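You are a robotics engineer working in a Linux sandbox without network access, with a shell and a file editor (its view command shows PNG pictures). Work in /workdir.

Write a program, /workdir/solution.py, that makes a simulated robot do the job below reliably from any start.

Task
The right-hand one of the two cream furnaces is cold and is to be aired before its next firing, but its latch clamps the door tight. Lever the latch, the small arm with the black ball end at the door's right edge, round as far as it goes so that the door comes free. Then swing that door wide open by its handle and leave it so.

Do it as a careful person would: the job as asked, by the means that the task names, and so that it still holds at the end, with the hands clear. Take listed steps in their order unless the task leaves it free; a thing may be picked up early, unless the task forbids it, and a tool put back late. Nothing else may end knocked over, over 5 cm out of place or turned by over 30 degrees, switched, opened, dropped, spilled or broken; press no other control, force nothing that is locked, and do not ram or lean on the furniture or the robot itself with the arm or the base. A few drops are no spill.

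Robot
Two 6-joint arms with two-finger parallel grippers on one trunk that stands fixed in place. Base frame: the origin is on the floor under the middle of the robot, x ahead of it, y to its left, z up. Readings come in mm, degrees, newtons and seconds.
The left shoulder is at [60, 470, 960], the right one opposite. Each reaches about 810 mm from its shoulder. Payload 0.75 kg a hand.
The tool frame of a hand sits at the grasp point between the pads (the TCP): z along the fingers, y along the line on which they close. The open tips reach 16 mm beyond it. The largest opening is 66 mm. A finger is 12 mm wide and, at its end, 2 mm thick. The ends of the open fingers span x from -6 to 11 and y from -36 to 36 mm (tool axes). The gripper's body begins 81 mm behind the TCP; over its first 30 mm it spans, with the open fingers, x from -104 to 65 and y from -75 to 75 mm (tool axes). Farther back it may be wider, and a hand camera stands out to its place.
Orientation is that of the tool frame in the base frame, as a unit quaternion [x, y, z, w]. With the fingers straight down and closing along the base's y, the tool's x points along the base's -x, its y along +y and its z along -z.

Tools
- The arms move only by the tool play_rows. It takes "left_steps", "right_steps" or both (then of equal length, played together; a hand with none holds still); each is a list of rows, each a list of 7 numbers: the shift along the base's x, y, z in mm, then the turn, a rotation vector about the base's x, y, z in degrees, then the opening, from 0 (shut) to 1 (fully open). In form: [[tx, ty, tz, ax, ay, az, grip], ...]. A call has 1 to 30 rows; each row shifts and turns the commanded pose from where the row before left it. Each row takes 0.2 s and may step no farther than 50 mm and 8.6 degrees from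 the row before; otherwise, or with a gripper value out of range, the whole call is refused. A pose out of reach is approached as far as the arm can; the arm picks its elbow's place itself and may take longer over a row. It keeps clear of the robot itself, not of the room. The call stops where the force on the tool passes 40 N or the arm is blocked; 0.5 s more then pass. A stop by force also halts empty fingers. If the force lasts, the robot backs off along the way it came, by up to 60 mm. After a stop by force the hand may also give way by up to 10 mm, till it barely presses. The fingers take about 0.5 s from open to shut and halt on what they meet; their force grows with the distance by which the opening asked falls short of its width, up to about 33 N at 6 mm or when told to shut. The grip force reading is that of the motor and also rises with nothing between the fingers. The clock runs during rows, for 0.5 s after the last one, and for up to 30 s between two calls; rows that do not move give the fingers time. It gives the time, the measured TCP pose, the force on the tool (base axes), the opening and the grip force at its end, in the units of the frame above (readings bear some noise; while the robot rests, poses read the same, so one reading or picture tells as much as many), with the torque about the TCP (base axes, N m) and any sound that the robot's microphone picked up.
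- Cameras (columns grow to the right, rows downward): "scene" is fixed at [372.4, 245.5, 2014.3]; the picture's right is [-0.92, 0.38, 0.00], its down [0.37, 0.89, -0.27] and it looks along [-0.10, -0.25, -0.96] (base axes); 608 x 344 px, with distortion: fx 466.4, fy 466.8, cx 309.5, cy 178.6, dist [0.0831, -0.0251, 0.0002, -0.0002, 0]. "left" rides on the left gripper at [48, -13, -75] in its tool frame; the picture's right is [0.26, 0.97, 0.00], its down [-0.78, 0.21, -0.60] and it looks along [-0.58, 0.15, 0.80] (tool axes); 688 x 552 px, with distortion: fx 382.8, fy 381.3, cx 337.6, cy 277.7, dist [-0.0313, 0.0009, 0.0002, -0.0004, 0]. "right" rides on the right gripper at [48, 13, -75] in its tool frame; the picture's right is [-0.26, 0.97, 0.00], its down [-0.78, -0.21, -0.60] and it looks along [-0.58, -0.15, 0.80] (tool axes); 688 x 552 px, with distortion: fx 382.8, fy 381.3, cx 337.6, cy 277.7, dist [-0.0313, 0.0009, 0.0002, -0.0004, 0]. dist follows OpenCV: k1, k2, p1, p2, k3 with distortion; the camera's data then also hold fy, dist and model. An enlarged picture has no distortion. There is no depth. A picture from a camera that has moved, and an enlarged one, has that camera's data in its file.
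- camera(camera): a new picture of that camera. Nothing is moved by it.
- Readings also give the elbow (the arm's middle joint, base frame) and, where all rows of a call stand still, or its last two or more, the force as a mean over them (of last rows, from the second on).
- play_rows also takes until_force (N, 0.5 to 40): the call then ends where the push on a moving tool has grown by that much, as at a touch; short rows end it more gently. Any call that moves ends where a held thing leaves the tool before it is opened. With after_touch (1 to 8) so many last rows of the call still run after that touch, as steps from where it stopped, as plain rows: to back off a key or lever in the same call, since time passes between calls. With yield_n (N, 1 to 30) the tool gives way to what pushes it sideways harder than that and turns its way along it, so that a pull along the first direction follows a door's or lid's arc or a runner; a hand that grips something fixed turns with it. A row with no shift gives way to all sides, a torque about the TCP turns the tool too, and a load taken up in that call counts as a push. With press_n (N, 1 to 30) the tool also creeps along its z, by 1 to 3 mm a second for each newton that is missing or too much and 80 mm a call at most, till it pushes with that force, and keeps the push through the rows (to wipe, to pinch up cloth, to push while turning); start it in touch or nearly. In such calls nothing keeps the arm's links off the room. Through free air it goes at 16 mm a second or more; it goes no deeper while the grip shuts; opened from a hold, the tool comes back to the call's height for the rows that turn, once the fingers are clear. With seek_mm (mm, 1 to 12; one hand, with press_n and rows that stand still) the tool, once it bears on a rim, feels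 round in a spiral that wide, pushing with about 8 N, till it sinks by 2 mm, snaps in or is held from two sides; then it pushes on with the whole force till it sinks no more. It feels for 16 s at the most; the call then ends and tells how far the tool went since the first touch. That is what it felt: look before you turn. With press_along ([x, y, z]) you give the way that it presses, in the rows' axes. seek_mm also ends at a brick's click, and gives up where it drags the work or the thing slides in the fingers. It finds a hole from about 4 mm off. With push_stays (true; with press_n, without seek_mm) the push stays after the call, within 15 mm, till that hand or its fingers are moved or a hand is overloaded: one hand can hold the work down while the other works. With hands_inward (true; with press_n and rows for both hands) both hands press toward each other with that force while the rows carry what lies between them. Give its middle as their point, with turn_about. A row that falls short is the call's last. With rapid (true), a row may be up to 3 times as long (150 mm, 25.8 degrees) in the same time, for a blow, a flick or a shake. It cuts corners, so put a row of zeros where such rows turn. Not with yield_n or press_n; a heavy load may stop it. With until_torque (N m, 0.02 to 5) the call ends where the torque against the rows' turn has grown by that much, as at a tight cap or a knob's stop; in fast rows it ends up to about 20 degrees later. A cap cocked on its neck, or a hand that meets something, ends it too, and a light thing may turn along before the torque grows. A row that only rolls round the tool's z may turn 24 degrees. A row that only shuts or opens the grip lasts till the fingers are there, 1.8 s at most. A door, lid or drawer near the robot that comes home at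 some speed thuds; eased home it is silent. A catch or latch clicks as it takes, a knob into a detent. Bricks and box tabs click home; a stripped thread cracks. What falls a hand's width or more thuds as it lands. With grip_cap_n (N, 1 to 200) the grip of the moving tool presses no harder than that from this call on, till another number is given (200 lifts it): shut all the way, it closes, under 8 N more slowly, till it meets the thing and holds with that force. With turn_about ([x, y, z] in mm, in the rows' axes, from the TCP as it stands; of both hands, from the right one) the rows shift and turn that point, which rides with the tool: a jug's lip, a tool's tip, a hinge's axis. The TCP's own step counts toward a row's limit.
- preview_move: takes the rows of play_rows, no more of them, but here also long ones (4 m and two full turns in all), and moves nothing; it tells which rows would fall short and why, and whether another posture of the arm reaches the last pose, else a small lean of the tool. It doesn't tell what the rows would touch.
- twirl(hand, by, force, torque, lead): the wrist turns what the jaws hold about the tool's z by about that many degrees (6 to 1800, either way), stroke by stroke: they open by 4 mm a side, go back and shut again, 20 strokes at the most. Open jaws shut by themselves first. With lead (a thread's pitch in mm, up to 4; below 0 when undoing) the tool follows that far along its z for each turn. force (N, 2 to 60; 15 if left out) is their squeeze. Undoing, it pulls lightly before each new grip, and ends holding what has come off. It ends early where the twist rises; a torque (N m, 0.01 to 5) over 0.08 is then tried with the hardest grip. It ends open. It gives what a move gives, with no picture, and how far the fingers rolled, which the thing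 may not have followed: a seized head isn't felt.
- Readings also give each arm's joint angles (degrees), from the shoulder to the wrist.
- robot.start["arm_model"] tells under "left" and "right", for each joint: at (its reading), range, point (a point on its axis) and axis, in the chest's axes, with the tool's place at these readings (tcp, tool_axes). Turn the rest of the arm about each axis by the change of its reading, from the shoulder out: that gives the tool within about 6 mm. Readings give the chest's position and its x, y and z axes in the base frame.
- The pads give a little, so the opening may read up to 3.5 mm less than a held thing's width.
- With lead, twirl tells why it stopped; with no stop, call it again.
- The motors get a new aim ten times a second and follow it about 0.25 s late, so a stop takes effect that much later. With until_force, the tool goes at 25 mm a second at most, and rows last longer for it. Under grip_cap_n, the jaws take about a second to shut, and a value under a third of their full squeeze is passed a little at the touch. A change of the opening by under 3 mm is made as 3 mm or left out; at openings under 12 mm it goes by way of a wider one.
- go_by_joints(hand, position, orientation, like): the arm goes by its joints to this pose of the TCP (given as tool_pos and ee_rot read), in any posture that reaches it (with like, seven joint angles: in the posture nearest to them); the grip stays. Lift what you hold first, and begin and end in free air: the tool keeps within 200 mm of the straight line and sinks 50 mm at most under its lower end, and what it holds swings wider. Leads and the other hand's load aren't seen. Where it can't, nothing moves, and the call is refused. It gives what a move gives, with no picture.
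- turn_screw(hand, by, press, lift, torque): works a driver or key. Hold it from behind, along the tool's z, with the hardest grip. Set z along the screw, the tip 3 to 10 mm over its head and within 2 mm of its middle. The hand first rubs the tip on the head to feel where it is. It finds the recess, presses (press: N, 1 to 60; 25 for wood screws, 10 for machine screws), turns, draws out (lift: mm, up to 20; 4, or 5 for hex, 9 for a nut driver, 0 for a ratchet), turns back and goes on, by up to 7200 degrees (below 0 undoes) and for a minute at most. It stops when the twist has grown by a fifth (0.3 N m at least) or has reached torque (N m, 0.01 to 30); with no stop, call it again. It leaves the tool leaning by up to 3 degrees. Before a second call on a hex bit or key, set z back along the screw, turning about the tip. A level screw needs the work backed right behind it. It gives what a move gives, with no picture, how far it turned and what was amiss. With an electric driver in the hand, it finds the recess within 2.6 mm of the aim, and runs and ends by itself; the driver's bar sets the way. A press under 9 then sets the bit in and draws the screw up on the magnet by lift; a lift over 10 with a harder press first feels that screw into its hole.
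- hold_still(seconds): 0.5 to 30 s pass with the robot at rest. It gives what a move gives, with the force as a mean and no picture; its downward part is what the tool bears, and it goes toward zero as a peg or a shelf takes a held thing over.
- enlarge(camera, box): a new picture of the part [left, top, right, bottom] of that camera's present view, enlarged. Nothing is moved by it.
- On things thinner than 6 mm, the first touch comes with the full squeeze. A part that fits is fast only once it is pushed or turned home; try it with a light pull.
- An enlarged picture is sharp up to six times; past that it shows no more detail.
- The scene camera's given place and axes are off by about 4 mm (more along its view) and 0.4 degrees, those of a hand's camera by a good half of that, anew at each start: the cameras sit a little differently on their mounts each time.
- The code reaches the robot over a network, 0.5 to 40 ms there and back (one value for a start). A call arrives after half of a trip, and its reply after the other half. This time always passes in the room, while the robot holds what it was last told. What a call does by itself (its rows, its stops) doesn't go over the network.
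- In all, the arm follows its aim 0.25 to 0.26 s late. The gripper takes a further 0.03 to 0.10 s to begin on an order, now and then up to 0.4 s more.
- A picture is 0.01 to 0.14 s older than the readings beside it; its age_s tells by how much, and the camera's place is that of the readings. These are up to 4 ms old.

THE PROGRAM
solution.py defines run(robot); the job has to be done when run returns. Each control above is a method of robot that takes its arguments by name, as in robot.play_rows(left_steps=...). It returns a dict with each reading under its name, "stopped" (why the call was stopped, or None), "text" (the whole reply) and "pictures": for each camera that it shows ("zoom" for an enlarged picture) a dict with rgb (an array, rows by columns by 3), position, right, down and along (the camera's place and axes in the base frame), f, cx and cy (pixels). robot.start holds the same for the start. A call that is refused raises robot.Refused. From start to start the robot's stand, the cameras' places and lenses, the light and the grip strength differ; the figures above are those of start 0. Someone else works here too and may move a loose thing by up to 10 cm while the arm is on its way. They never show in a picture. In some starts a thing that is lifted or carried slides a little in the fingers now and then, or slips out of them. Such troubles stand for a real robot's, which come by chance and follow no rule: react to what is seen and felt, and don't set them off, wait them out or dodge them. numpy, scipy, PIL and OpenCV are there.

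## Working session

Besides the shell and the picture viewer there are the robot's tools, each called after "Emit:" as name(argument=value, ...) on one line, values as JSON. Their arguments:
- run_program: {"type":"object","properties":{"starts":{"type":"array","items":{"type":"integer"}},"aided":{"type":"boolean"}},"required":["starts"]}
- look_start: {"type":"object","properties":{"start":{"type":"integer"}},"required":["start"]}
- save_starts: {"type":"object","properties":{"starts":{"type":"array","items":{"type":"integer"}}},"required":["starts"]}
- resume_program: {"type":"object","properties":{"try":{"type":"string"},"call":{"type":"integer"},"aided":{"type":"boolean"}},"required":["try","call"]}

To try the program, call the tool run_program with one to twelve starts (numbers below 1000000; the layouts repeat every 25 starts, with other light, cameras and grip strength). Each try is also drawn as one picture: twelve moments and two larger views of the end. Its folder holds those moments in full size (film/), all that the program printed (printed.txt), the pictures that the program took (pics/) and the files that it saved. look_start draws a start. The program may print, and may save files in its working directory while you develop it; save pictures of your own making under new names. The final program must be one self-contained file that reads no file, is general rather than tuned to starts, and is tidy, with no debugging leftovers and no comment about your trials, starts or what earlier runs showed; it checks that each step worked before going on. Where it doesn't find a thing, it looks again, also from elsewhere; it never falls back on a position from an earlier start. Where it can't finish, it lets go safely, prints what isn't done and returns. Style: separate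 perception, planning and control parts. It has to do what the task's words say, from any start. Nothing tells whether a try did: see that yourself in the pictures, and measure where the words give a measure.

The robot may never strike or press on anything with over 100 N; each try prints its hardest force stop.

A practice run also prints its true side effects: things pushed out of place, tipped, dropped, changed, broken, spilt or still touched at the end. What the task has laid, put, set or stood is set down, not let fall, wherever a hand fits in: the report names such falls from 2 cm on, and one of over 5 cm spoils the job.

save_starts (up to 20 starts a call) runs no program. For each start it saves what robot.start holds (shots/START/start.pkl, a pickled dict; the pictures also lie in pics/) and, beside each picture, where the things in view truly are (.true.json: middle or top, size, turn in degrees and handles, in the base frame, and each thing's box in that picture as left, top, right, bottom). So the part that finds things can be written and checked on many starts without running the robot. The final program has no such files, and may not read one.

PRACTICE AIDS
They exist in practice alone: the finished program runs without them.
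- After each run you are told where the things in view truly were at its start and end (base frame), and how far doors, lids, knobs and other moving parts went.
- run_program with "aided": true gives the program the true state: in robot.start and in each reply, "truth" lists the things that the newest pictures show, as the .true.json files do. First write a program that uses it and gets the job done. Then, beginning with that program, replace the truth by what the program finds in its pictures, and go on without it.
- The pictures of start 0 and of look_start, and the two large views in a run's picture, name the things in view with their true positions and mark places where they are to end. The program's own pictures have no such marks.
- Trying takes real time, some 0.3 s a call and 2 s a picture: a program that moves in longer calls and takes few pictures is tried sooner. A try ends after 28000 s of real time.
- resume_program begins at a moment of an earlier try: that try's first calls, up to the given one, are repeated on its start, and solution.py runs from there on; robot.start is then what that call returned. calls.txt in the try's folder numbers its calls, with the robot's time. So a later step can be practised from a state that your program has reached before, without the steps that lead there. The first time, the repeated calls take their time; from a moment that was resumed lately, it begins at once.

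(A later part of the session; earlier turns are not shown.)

Emit:
run_program(starts=[103,104,107,109,111,113,115,116,118,123,124,145], aided=false)

```text
start 103: the program ran to its end; ended at 243 s after 196 calls; force stops 15, the hardest at 40 N; side effects: none; picture: runs/050_start103/film.png
truly, at the start (base frame, mm): right furnace latch middle [552.0, -131.0, 1066.0], turned to -0.0 degrees (shut 0.0, open 120.0); right furnace door middle [596.0, 58.0, 1073.0], turned to 0.0 degrees (shut 0.0, open 110.0); left furnace latch middle [552.0, 403.0, 1066.0], turned to -0.0 degrees (shut 0.0, open 120.0); left furnace door middle [596.0, 592.0, 1073.0], turned to 0.0 degrees (shut 0.0, open 110.0)
truly, at the end (base frame, mm): right furnace latch middle [552.0, -164.0, 1085.0], turned to 120.0 degrees (shut 0.0, open 120.0); right furnace door middle [420.0, 309.0, 1073.0], turned to 110.0 degrees (shut 0.0, open 110.0)
truly, parts that move: right furnace latch turns from 0 (shut) to 120 (open) degrees: -0 at the start, -0 to 120 on the way, 120 at the end; right furnace door turns from 0 (shut) to 110 (open) degrees: 0 at the start, 0 to 110 on the way, 110 at the end; left furnace latch turns from 0 (shut) to 120 (open) degrees: -0 at the start, -0 to -0 on the way, -0 at the end; left furnace door turns from 0 (shut) to 110 (open) degrees: 0 at the start, 0 to 0 on the way, 0 at the end; left furnace controller power switch turns from 0 (shut) to 24 (open) degrees: 24 at the start, 24 to 24 on the way, 24 at the end; left furnace controller heat dial turns from 0 (shut) to 120 (open) degrees: 0 at the start, 0 to 0 on the way, 0 at the end; right furnace controller start key slides from 0 (shut) to 3 (open) mm: -0 at the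 start, -0 to -0 on the way, -0 at the end; right furnace controller stop key slides from 0 (shut) to 3 (open) mm: -0 at the start, -0 to -0 on the way, -0 at the end
Done: the latch is at 120 degrees and the door stands open at 110.

start 104: the program ran to its end; ended at 202 s after 166 calls; force stops 5, the hardest at 40 N; side effects: none; picture: runs/050_start104/film.png
truly, at the start (base frame, mm): right furnace latch middle [502.0, -131.0, 1066.0], turned to -0.0 degrees (shut 0.0, open 120.0); right furnace door middle [546.0, 58.0, 1073.0], turned to 0.0 degrees (shut 0.0, open 110.0); left furnace latch middle [502.0, 403.0, 1066.0], turned to -0.0 degrees (shut 0.0, open 120.0); left furnace door middle [546.0, 592.0, 1073.0], turned to 0.0 degrees (shut 0.0, open 110.0)
truly, at the end (base frame, mm): right furnace latch middle [502.0, -164.0, 1085.0], turned to 120.0 degrees (shut 0.0, open 120.0); right furnace door middle [370.0, 309.0, 1073.0], turned to 110.0 degrees (shut 0.0, open 110.0); left furnace latch middle [502.0, 403.0, 1066.0], turned to -0.0 degrees (shut 0.0, open 120.0); left furnace door middle [546.0, 592.0, 1073.0], turned to 0.0 degrees (shut 0.0, open 110.0)
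truly, parts that move: right furnace latch turns from 0 (shut) to 120 (open) degrees: -0 at the start, -0 to 120 on the way, 120 at the end; right furnace door turns from 0 (shut) to 110 (open) degrees: 0 at the start, 0 to 110 on the way, 110 at the end; left furnace latch turns from 0 (shut) to 120 (open) degrees: -0 at the start, -0 to -0 on the way, -0 at the end; left furnace door turns from 0 (shut) to 110 (open) degrees: 0 at the start, 0 to 0 on the way, 0 at the end; left furnace controller heat dial turns from 0 (shut) to 120 (open) degrees: 0 at the start, 0 to 0 on the way, 0 at the end; left furnace controller power switch turns from 0 (shut) to 24 (open) degrees: 24 at the start, 24 to 24 on the way, 24 at the end; right furnace controller power switch turns from 0 (shut) to 24 (open) degrees: 24 at the start, 24 to 24 on the way, 24 at the end; right furnace controller heat dial turns from 0 (shut) to 120 (open) degrees: 0 at the start, 0 to 0 on the way, 0 at the end
Done: the latch is at 120 degrees and the door stands open at 111.

start 107: the program ran to its end; ended at 193 s after 162 calls; force stops 0; side effects: none; picture: runs/050_start107/film.png
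truly, at the start (base frame, mm): right furnace latch middle [502.0, -131.0, 1066.0], turned to -0.0 degrees (shut 0.0, open 120.0); right furnace door middle [546.0, 58.0, 1073.0], turned to 0.0 degrees (shut 0.0, open 110.0); left furnace latch middle [502.0, 403.0, 1066.0], turned to -0.0 degrees (shut 0.0, open 120.0); left furnace door middle [546.0, 592.0, 1073.0], turned to 0.0 degrees (shut 0.0, open 110.0)
truly, at the end (base frame, mm): right furnace latch middle [502.0, -164.0, 1085.0], turned to 120.0 degrees (shut 0.0, open 120.0); right furnace door middle [370.0, 309.0, 1073.0], turned to 110.0 degrees (shut 0.0, open 110.0); left furnace latch middle [502.0, 403.0, 1066.0], turned to -0.0 degrees (shut 0.0, open 120.0); left furnace door middle [546.0, 592.0, 1073.0], turned to 0.0 degrees (shut 0.0, open 110.0)
truly, parts that move: right furnace latch turns from 0 (shut) to 120 (open) degrees: -0 at the start, -0 to 120 on the way, 120 at the end; right furnace door turns from 0 (shut) to 110 (open) degrees: 0 at the start, 0 to 110 on the way, 110 at the end; left furnace latch turns from 0 (shut) to 120 (open) degrees: -0 at the start, -0 to -0 on the way, -0 at the end; left furnace door turns from 0 (shut) to 110 (open) degrees: 0 at the start, 0 to 0 on the way, 0 at the end; left furnace controller heat dial turns from 0 (shut) to 120 (open) degrees: 0 at the start, 0 to 0 on the way, 0 at the end; left furnace controller power switch turns from 0 (shut) to 24 (open) degrees: 24 at the start, 24 to 24 on the way, 24 at the end; right furnace controller start key slides from 0 (shut) to 3 (open) mm: -0 at the start, -0 to -0 on the way, -0 at the end; right furnace controller heat dial turns from 0 (shut) to 120 (open) degrees: 0 at the start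, 0 to 0 on the way, 0 at the end
Done: the latch is at 120 degrees and the door stands open at 109.

start 109: the program ran to its end; ended at 193 s after 159 calls; force stops 0; side effects: none; picture: runs/050_start109/film.png
truly, at the start (base frame, mm): right furnace latch middle [552.0, -131.0, 1066.0], turned to -0.0 degrees (shut 0.0, open 120.0); right furnace door middle [596.0, 58.0, 1073.0], turned to 0.0 degrees (shut 0.0, open 110.0); left furnace latch middle [552.0, 403.0, 1066.0], turned to -0.0 degrees (shut 0.0, open 120.0); left furnace door middle [596.0, 592.0, 1073.0], turned to 0.0 degrees (shut 0.0, open 110.0); left furnace controller heat dial middle [674.0, 549.0, 1366.0], turned to 0.0 degrees (shut 0.0, open 120.0); left furnace controller power switch middle [683.0, 449.0, 1367.0], turned to 24.0 degrees (shut 0.0, open 24.0)
truly, at the end (base frame, mm): right furnace latch middle [552.0, -164.0, 1085.0], turned to 120.0 degrees (shut 0.0, open 120.0); right furnace door middle [420.0, 309.0, 1073.0], turned to 110.0 degrees (shut 0.0, open 110.0)
truly, parts that move: right furnace latch turns from 0 (shut) to 120 (open) degrees: -0 at the start, -0 to 120 on the way, 120 at the end; right furnace door turns from 0 (shut) to 110 (open) degrees: 0 at the start, 0 to 110 on the way, 110 at the end; left furnace latch turns from 0 (shut) to 120 (open) degrees: -0 at the start, -0 to -0 on the way, -0 at the end; left furnace door turns from 0 (shut) to 110 (open) degrees: 0 at the start, 0 to 0 on the way, 0 at the end; left furnace controller heat dial turns from 0 (shut) to 120 (open) degrees: 0 at the start, 0 to 0 on the way, 0 at the end; left furnace controller power switch turns from 0 (shut) to 24 (open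) degrees: 24 at the start, 24 to 24 on the way, 24 at the end; right furnace controller start key slides from 0 (shut) to 3 (open) mm: -0 at the start, -0 to -0 on the way, -0 at the end; right furnace controller stop key slides from 0 (shut) to 3 (open) mm: -0 at the start, -0 to -0 on the way, -0 at the end
Done: the latch is at 120 degrees and the door stands open at 110.

start 111: the program ran to its end; ended at 207 s after 166 calls; force stops 1, the hardest at 40 N; side effects: none; picture: runs/050_start111/film.png
truly, at the start (base frame, mm): right furnace latch middle [552.0, -181.0, 1066.0], turned to -0.0 degrees (shut 0.0, open 120.0); right furnace door middle [596.0, 8.0, 1073.0], turned to 0.0 degrees (shut 0.0, open 110.0); left furnace latch middle [552.0, 353.0, 1066.0], turned to -0.0 degrees (shut 0.0, open 120.0); left furnace door middle [596.0, 542.0, 1073.0], turned to 0.0 degrees (shut 0.0, open 110.0); left furnace controller heat dial middle [674.0, 499.0, 1366.0], turned to 0.0 degrees (shut 0.0, open 120.0); right furnace controller power switch middle [683.0, -135.0, 1367.0], turned to 24.0 degrees (shut 0.0, open 24.0); left furnace controller power switch middle [683.0, 399.0, 1367.0], turned to 24.0 degrees (shut 0.0, open 24.0); right furnace controller heat dial middle [674.0, -35.0, 1366.0], turned to 0.0 degrees (shut 0.0, open 120.0)
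truly, at the end (base frame, mm): right furnace latch middle [552.0, -214.0, 1085.0], turned to 120.0 degrees (shut 0.0, open 120.0); right furnace door middle [420.0, 259.0, 1073.0], turned to 110.0 degrees (shut 0.0, open 110.0)
truly, parts that move: right furnace latch turns from 0 (shut) to 120 (open) degrees: -0 at the start, -0 to 120 on the way, 120 at the end; right furnace door turns from 0 (shut) to 110 (open) degrees: 0 at the start, 0 to 110 on the way, 110 at the end; left furnace latch turns from 0 (shut) to 120 (open) degrees: -0 at the start, -0 to -0 on the way, -0 at the end; left furnace door turns from 0 (shut) to 110 (open) degrees: 0 at the start, 0 to 0 on the way, 0 at the end; left furnace controller heat dial turns from 0 (shut) to 120 (open) degrees: 0 at the start, 0 to 0 on the way, 0 at the end; right furnace controller power switch turns from 0 (shut) to 24 (open) degrees: 24 at the start, 24 to 24 on the way, 24 at the end; left furnace controller power switch turns from 0 (shut) to 24 (open) degrees: 24 at the start, 24 to 24 on the way, 24 at the end; right furnace controller heat dial turns from 0 (shut) to 120 (open) degrees: 0 at the start, 0 to 0 on the way, 0 at the end
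Done: the latch is at 119 degrees and the door stands open at 110.

start 113: the program ran to its end; ended at 207 s after 164 calls; force stops 0; side effects: none; picture: runs/050_start113/film.png
truly, at the start (base frame, mm): right furnace latch middle [552.0, -181.0, 1066.0], turned to -0.0 degrees (shut 0.0, open 120.0); right furnace door middle [596.0, 8.0, 1073.0], turned to 0.0 degrees (shut 0.0, open 110.0); left furnace latch middle [552.0, 353.0, 1066.0], turned to -0.0 degrees (shut 0.0, open 120.0); left furnace door middle [596.0, 542.0, 1073.0], turned to 0.0 degrees (shut 0.0, open 110.0)
truly, at the end (base frame, mm): right furnace latch middle [552.0, -214.0, 1085.0], turned to 120.0 degrees (shut 0.0, open 120.0); right furnace door middle [420.0, 259.0, 1073.0], turned to 110.0 degrees (shut 0.0, open 110.0)
truly, parts that move: right furnace latch turns from 0 (shut) to 120 (open) degrees: -0 at the start, -0 to 120 on the way, 120 at the end; right furnace door turns from 0 (shut) to 110 (open) degrees: 0 at the start, 0 to 110 on the way, 110 at the end; left furnace latch turns from 0 (shut) to 120 (open) degrees: -0 at the start, -0 to -0 on the way, -0 at the end; left furnace door turns from 0 (shut) to 110 (open) degrees: 0 at the start, 0 to 0 on the way, 0 at the end; left furnace controller stop key slides from 0 (shut) to 3 (open) mm: -0 at the start, -0 to -0 on the way, -0 at the end; left furnace controller heat dial turns from 0 (shut) to 120 (open) degrees: 0 at the start, 0 to 0 on the way, 0 at the end; left furnace controller start key slides from 0 (shut) to 3 (open) mm: -0 at the start, -0 to -0 on the way, -0 at the end; left furnace controller power switch turns from 0 (shut) to 24 (open) degrees: 24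 at the start, 24 to 24 on the way, 24 at the end
Done: the latch is at 120 degrees and the door stands open at 110.

start 115: the program ran to its end; ended at 225 s after 187 calls; force stops 0; side effects: none; picture: runs/050_start115/film.png
truly, at the start (base frame, mm): right furnace latch middle [352.0, -81.0, 1066.0], turned to -0.0 degrees (shut 0.0, open 120.0); right furnace door middle [396.0, 108.0, 1073.0], turned to 0.0 degrees (shut 0.0, open 110.0); left furnace latch middle [352.0, 453.0, 1066.0], turned to -0.0 degrees (shut 0.0, open 120.0); left furnace door middle [396.0, 642.0, 1073.0], turned to 0.0 degrees (shut 0.0, open 110.0); left furnace controller power switch middle [483.0, 499.0, 1367.0], turned to 24.0 degrees (shut 0.0, open 24.0); left furnace controller heat dial middle [474.0, 599.0, 1366.0], turned to 0.0 degrees (shut 0.0, open 120.0); left furnace controller stop key middle [481.0, 709.0, 1342.0], slid to -0.0 (shut 0.0, open 3.0); right furnace controller start key middle [481.0, 208.0, 1342.0], slid to -0.0 (shut 0.0, open 3.0); left furnace controller start key middle [481.0, 742.0, 1342.0], slid to -0.0 (shut 0.0, open 3.0); right furnace controller stop key middle [481.0, 175.0, 1342.0], slid to -0.0 (shut 0.0, open 3.0); left furnace controller middle [644.0, 634.0, 1360.0], turned -90.0 degrees
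truly, at the end (base frame, mm): right furnace latch middle [352.0, -114.0, 1085.0], turned to 120.0 degrees (shut 0.0, open 120.0); right furnace door middle [210.0, 316.0, 1073.0], turned to 96.5 degrees (shut 0.0, open 110.0); left furnace latch middle [352.0, 453.0, 1066.0], turned to -0.0 degrees (shut 0.0, open 120.0); left furnace door middle [396.0, 642.0, 1073.0], turned to 0.0 degrees (shut 0.0, open 110.0); left furnace controller power switch middle [483.0, 499.0, 1367.0], turned to 24.0 degrees (shut 0.0, open 24.0); left furnace controller heat dial middle [474.0, 599.0, 1366.0], turned to 0.0 degrees (shut 0.0, open 120.0); left furnace controller stop key middle [481.0, 709.0, 1342.0], slid to -0.0 (shut 0.0, open 3.0)
truly, parts that move: right furnace latch turns from 0 (shut) to 120 (open) degrees: -0 at the start, -0 to 120 on the way, 120 at the end; right furnace door turns from 0 (shut) to 110 (open) degrees: 0 at the start, 0 to 96.5 on the way, 96.5 at the end; left furnace latch turns from 0 (shut) to 120 (open) degrees: -0 at the start, -0 to -0 on the way, -0 at the end; left furnace door turns from 0 (shut) to 110 (open) degrees: 0 at the start, 0 to 0 on the way, 0 at the end; left furnace controller power switch turns from 0 (shut) to 24 (open) degrees: 24 at the start, 24 to 24 on the way, 24 at the end; left furnace controller heat dial turns from 0 (shut) to 120 (open) degrees: 0 at the start, 0 to 0 on the way, 0 at the end; left furnace controller stop key slides from 0 (shut) to 3 (open) mm: -0 at the start, -0 to -0 on the way, -0 at the end; right furnace controller start key slides from 0 (shut) to 3 (open) mm: -0 at the start, -0 to -0 on the way, -0 at the end
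Done: the latch is at 120 degrees and the door stands open at 96.

start 116: the program ran to its end; ended at 203 s after 170 calls; force stops 0; side effects: none; picture: runs/050_start116/film.png
truly, at the start (base frame, mm): right furnace latch middle [502.0, -131.0, 1066.0], turned to -0.0 degrees (shut 0.0, open 120.0); right furnace door middle [546.0, 58.0, 1073.0], turned to 0.0 degrees (shut 0.0, open 110.0); left furnace latch middle [502.0, 403.0, 1066.0], turned to -0.0 degrees (shut 0.0, open 120.0); left furnace door middle [546.0, 592.0, 1073.0], turned to 0.0 degrees (shut 0.0, open 110.0); right furnace controller power switch middle [633.0, -85.0, 1367.0], turned to 24.0 degrees (shut 0.0, open 24.0); right furnace controller heat dial middle [624.0, 15.0, 1366.0], turned to 0.0 degrees (shut 0.0, open 120.0)
truly, at the end (base frame, mm): right furnace latch middle [502.0, -164.0, 1085.0], turned to 120.0 degrees (shut 0.0, open 120.0); right furnace door middle [370.0, 309.0, 1073.0], turned to 110.0 degrees (shut 0.0, open 110.0)
truly, parts that move: right furnace latch turns from 0 (shut) to 120 (open) degrees: -0 at the start, -0 to 120 on the way, 120 at the end; right furnace door turns from 0 (shut) to 110 (open) degrees: 0 at the start, 0 to 110 on the way, 110 at the end; left furnace latch turns from 0 (shut) to 120 (open) degrees: -0 at the start, -0 to -0 on the way, -0 at the end; left furnace door turns from 0 (shut) to 110 (open) degrees: 0 at the start, 0 to 0 on the way, 0 at the end; right furnace controller power switch turns from 0 (shut) to 24 (open) degrees: 24 at the start, 24 to 24 on the way, 24 at the end; right furnace controller heat dial turns from 0 (shut) to 120 (open) degrees: 0 at the start, 0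 to 0 on the way, 0 at the end; left furnace controller heat dial turns from 0 (shut) to 120 (open) degrees: 0 at the start, 0 to 0 on the way, 0 at the end; left furnace controller power switch turns from 0 (shut) to 24 (open) degrees: 24 at the start, 24 to 24 on the way, 24 at the end
Done: the latch is at 121 degrees and the door stands open at 111.

start 118: the program ran to its end; ended at 198 s after 166 calls; force stops 0; side effects: none; picture: runs/050_start118/film.png
truly, at the start (base frame, mm): right furnace latch middle [502.0, -131.0, 1066.0], turned to -0.0 degrees (shut 0.0, open 120.0); right furnace door middle [546.0, 58.0, 1073.0], turned to 0.0 degrees (shut 0.0, open 110.0); left furnace latch middle [502.0, 403.0, 1066.0], turned to -0.0 degrees (shut 0.0, open 120.0); left furnace door middle [546.0, 592.0, 1073.0], turned to 0.0 degrees (shut 0.0, open 110.0); left furnace controller power switch middle [633.0, 449.0, 1367.0], turned to 24.0 degrees (shut 0.0, open 24.0)
truly, at the end (base frame, mm): right furnace latch middle [502.0, -164.0, 1085.0], turned to 120.0 degrees (shut 0.0, open 120.0); right furnace door middle [370.0, 309.0, 1073.0], turned to 110.0 degrees (shut 0.0, open 110.0); left furnace latch middle [502.0, 403.0, 1066.0], turned to -0.0 degrees (shut 0.0, open 120.0); left furnace door middle [546.0, 592.0, 1073.0], turned to 0.0 degrees (shut 0.0, open 110.0)
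truly, parts that move: right furnace latch turns from 0 (shut) to 120 (open) degrees: -0 at the start, -0 to 120 on the way, 120 at the end; right furnace door turns from 0 (shut) to 110 (open) degrees: 0 at the start, 0 to 110 on the way, 110 at the end; left furnace latch turns from 0 (shut) to 120 (open) degrees: -0 at the start, -0 to -0 on the way, -0 at the end; left furnace door turns from 0 (shut) to 110 (open) degrees: 0 at the start, 0 to 0 on the way, 0 at the end; left furnace controller power switch turns from 0 (shut) to 24 (open) degrees: 24 at the start, 24 to 24 on the way, 24 at the end; left furnace controller heat dial turns from 0 (shut) to 120 (open) degrees: 0 at the start, 0 to 0 on the way, 0 at the end; right furnace controller start key slides from 0 (shut) to 3 (open) mm: -0 at the start, -0 to -0 on the way, -0 at the end; right furnace controller power switch turns from 0 (shut) to 24 (open) degrees: 24 at the start, 24 to 24 on the way, 24 at the end
Done: the latch is at 120 degrees and the door stands open at 108.

start 123: the program ran to its end; ended at 203 s after 167 calls; force stops 0; side effects: none; picture: runs/050_start123/film.png
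truly, at the start (base frame, mm): right furnace latch middle [552.0, -181.0, 1066.0], turned to -0.0 degrees (shut 0.0, open 120.0); right furnace door middle [596.0, 8.0, 1073.0], turned to 0.0 degrees (shut 0.0, open 110.0); left furnace latch middle [552.0, 353.0, 1066.0], turned to -0.0 degrees (shut 0.0, open 120.0); left furnace door middle [596.0, 542.0, 1073.0], turned to 0.0 degrees (shut 0.0, open 110.0); left furnace controller heat dial middle [674.0, 499.0, 1366.0], turned to 0.0 degrees (shut 0.0, open 120.0); left furnace controller power switch middle [683.0, 399.0, 1367.0], turned to 24.0 degrees (shut 0.0, open 24.0); right furnace controller power switch middle [683.0, -135.0, 1367.0], turned to 24.0 degrees (shut 0.0, open 24.0); right furnace controller heat dial middle [674.0, -35.0, 1366.0], turned to 0.0 degrees (shut 0.0, open 120.0)
truly, at the end (base frame, mm): right furnace latch middle [552.0, -214.0, 1085.0], turned to 120.0 degrees (shut 0.0, open 120.0); right furnace door middle [420.0, 259.0, 1073.0], turned to 110.0 degrees (shut 0.0, open 110.0)
truly, parts that move: right furnace latch turns from 0 (shut) to 120 (open) degrees: -0 at the start, -0 to 120 on the way, 120 at the end; right furnace door turns from 0 (shut) to 110 (open) degrees: 0 at the start, 0 to 110 on the way, 110 at the end; left furnace latch turns from 0 (shut) to 120 (open) degrees: -0 at the start, -0 to -0 on the way, -0 at the end; left furnace door turns from 0 (shut) to 110 (open) degrees: 0 at the start, 0 to 0 on the way, 0 at the end; left furnace controller heat dial turns from 0 (shut) to 120 (open) degrees: 0 at the start, 0 to 0 on the way, 0 at the end; left furnace controller power switch turns from 0 (shut) to 24 (open) degrees: 24 at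 the start, 24 to 24 on the way, 24 at the end; right furnace controller power switch turns from 0 (shut) to 24 (open) degrees: 24 at the start, 24 to 24 on the way, 24 at the end; right furnace controller heat dial turns from 0 (shut) to 120 (open) degrees: 0 at the start, 0 to 0 on the way, 0 at the end
Done: the latch is at 120 degrees and the door stands open at 110.

start 124: the program ran to its end; ended at 218 s after 182 calls; force stops 0; side effects: none; picture: runs/050_start124/film.png
truly, at the start (base frame, mm): right furnace latch middle [352.0, -81.0, 1066.0], turned to -0.0 degrees (shut 0.0, open 120.0); right furnace door middle [396.0, 108.0, 1073.0], turned to 0.0 degrees (shut 0.0, open 110.0); right furnace controller stop key middle [481.0, 175.0, 1342.0], slid to -0.0 (shut 0.0, open 3.0); right furnace controller start key middle [481.0, 208.0, 1342.0], slid to -0.0 (shut 0.0, open 3.0); left furnace latch middle [352.0, 453.0, 1066.0], turned to -0.0 degrees (shut 0.0, open 120.0); right furnace controller middle [644.0, 100.0, 1360.0], turned -90.0 degrees
truly, at the end (base frame, mm): right furnace latch middle [352.0, -114.0, 1085.0], turned to 120.0 degrees (shut 0.0, open 120.0); right furnace door middle [210.0, 317.0, 1073.0], turned to 96.6 degrees (shut 0.0, open 110.0); left furnace latch middle [352.0, 453.0, 1066.0], turned to -0.0 degrees (shut 0.0, open 120.0); left furnace door middle [396.0, 642.0, 1073.0], turned to 0.0 degrees (shut 0.0, open 110.0); left furnace controller power switch middle [483.0, 499.0, 1367.0], turned to 24.0 degrees (shut 0.0, open 24.0); left furnace controller heat dial middle [474.0, 599.0, 1366.0], turned to 0.0 degrees (shut 0.0, open 120.0); right furnace controller start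 key middle [481.0, 208.0, 1342.0], slid to -0.0 (shut 0.0, open 3.0)
truly, parts that move: right furnace latch turns from 0 (shut) to 120 (open) degrees: -0 at the start, -0 to 120 on the way, 120 at the end; right furnace door turns from 0 (shut) to 110 (open) degrees: 0 at the start, 0 to 96.6 on the way, 96.6 at the end; right furnace controller stop key slides from 0 (shut) to 3 (open) mm: -0 at the start, -0 to -0 on the way, -0 at the end; right furnace controller start key slides from 0 (shut) to 3 (open) mm: -0 at the start, -0 to -0 on the way, -0 at the end; left furnace latch turns from 0 (shut) to 120 (open) degrees: -0 at the start, -0 to -0 on the way, -0 at the end; left furnace controller power switch turns from 0 (shut) to 24 (open) degrees: 24 at the start, 24 to 24 on the way, 24 at the end; left furnace door turns from 0 (shut) to 110 (open) degrees: 0 at the start, 0 to 0 on the way, 0 at the end; left furnace controller heat dial turns from 0 (shut) to 120 (open) degrees: 0 at the start, 0 to 0 on the way, 0 at the end
Done: the latch is at 120 degrees and the door stands open at 97.

start 145: the program ran to its end; ended at 211 s after 175 calls; force stops 0; side effects: none; picture: runs/050_start145/film.png
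truly, at the start (base frame, mm): right furnace latch middle [352.0, -81.0, 1066.0], turned to -0.0 degrees (shut 0.0, open 120.0); right furnace door middle [396.0, 108.0, 1073.0], turned to 0.0 degrees (shut 0.0, open 110.0); left furnace latch middle [352.0, 453.0, 1066.0], turned to -0.0 degrees (shut 0.0, open 120.0); left furnace door middle [396.0, 642.0, 1073.0], turned to 0.0 degrees (shut 0.0, open 110.0)
truly, at the end (base frame, mm): right furnace latch middle [352.0, -114.0, 1085.0], turned to 120.0 degrees (shut 0.0, open 120.0); right furnace door middle [210.0, 313.0, 1073.0], turned to 95.5 degrees (shut 0.0, open 110.0); left furnace latch middle [352.0, 453.0, 1066.0], turned to -0.0 degrees (shut 0.0, open 120.0); left furnace door middle [396.0, 642.0, 1073.0], turned to 0.0 degrees (shut 0.0, open 110.0)
truly, parts that move: right furnace latch turns from 0 (shut) to 120 (open) degrees: -0 at the start, -0 to 120 on the way, 120 at the end; right furnace door turns from 0 (shut) to 110 (open) degrees: 0 at the start, 0 to 95.5 on the way, 95.5 at the end; left furnace latch turns from 0 (shut) to 120 (open) degrees: -0 at the start, -0 to -0 on the way, -0 at the end; left furnace door turns from 0 (shut) to 110 (open) degrees: 0 at the start, 0 to 0 on the way, 0 at the end; left furnace controller power switch turns from 0 (shut) to 24 (open) degrees: 24 at the start, 24 to 24 on the way, 24 at the end; right furnace controller start key slides from 0 (shut) to 3 (open) mm: -0 at the start, -0 to -0 on the way, -0 at the end; right furnace controller stop key slides from 0 (shut) to 3 (open) mm: -0 at the start, -0 to -0 on the way, -0 at the end; right furnace controller heat dial turns from 0 (shut) to 120 (open) degrees: 0 at the start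, 0 to 0 on the way, 0 at the end
Done: the latch is at 120 degrees and the door stands open at 95.
```

```bash
cd /workdir && cmp solution.py runs/050_start103/solution.py && cmp solution.py runs/048_start100/solution.py && echo same; cat runs/050_start103/printed.txt; awk '{print $4}' runs/050_start103/calls.txt | uniq -c | awk '{printf "%s×%s ",$1,$2}'; echo; grep -n camera runs/050_start103/calls.txt | cut -d: -f2 | tr '\n' ';'; echo; grep -l Setback runs/048_*/printed.txt runs/050_*/printed.txt; grep -n "#" solution.py
```

```text
same
Done: the latch is at 120 degrees and the door stands open at 110.
13×go_by_joints 1×camera 1×go_by_joints 1×camera 4×go_by_joints 1×camera 4×go_by_joints 1×camera 8×go_by_joints 2×camera 1×play_rows 1×camera 1×play_rows 1×camera 1×play_rows 1×camera 17×play_rows 1×go_by_joints 1×camera 1×go_by_joints 2×camera 1×play_rows 1×camera 1×play_rows 1×camera 1×play_rows 1×camera 28×play_rows 3×go_by_joints 1×camera 3×go_by_joints 1×camera 1×play_rows 2×go_by_joints 18×play_rows 5×go_by_joints 1×play_rows 5×go_by_joints 1×camera 1×play_rows 1×go_by_joints 37×play_rows 5×go_by_joints 1×play_rows 6×go_by_joints 1×camera 5×go_by_joints 
14 16.9 s camera;16 19.2 s camera;21 27.7 s camera;26 34.5 s camera;35 46.9 s camera;36 47.6 s camera;38 49.0 s camera;40 50.4 s camera;42 51.2 s camera;61 73.9 s camera;63 75.5 s camera;64 76.1 s camera;66 77.5 s camera;68 79.0 s camera;70 79.8 s camera;102 120.4 s camera;106 127.2 s camera;139 173.3 s camera;191 235.8 s camera;
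19:# ----------------------------------------------------------------------------- geometry
68:# ----------------------------------------------------------------------------- the arms
73:JOINT_STIFFNESS = np.array([130, 190, 260, 85, 85, 10])  # N m per radian
153:# ----------------------------------------------------------------------------- the furnace
154:# Its frame lies on the door's hinge at the latch's height: x into the furnace, y to the left.
155:# The door's frame is the same one, turned with the door.
192:# ----------------------------------------------------------------------------- perception
476:# ----------------------------------------------------------------------------- planning
730:# ----------------------------------------------------------------------------- control
921:# ----------------------------------------------------------------------------- the job
```

View /workdir/runs/050_start103/film.png

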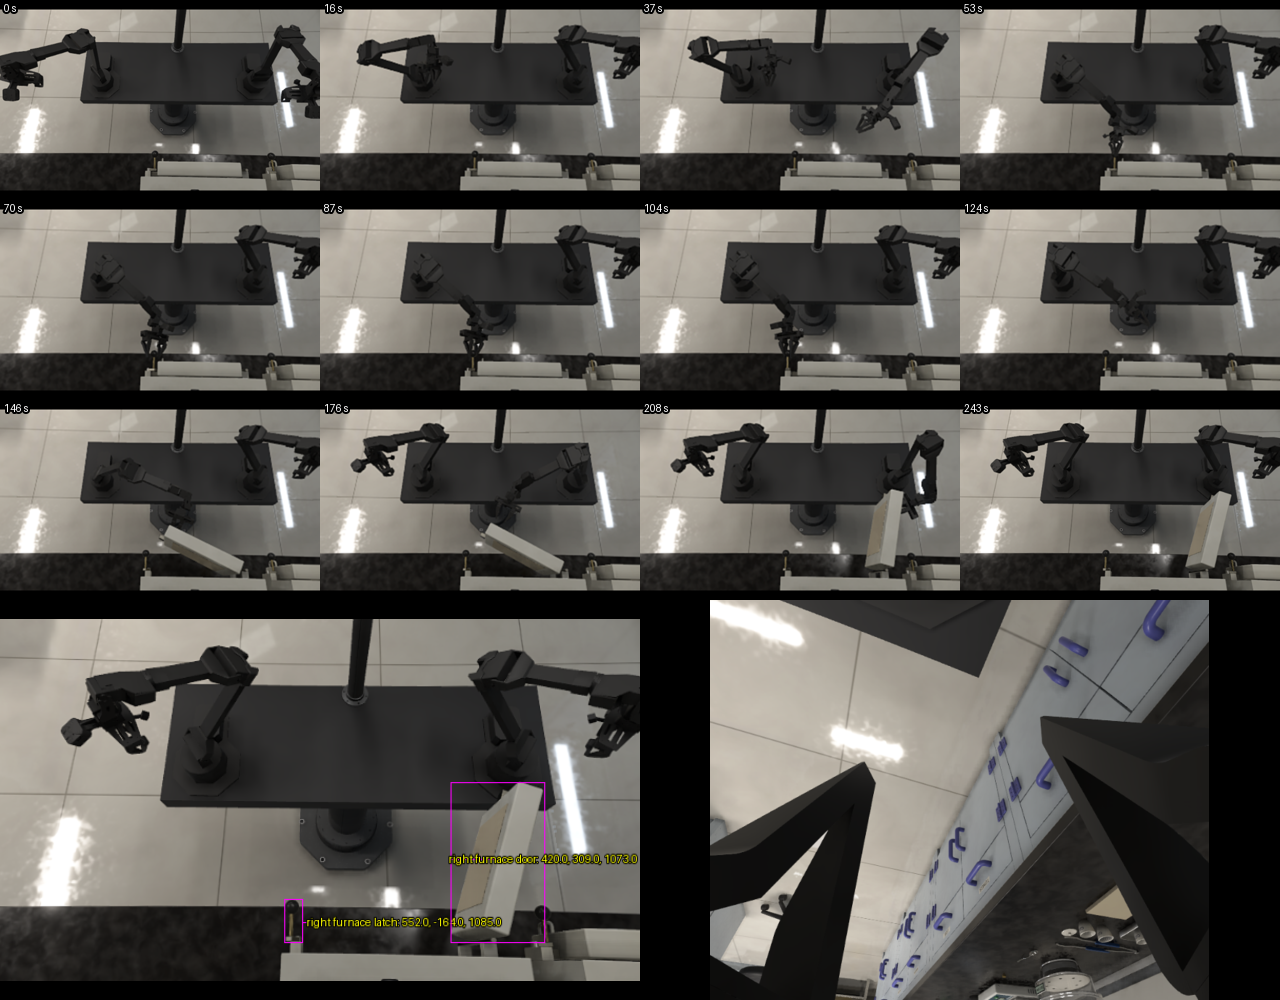

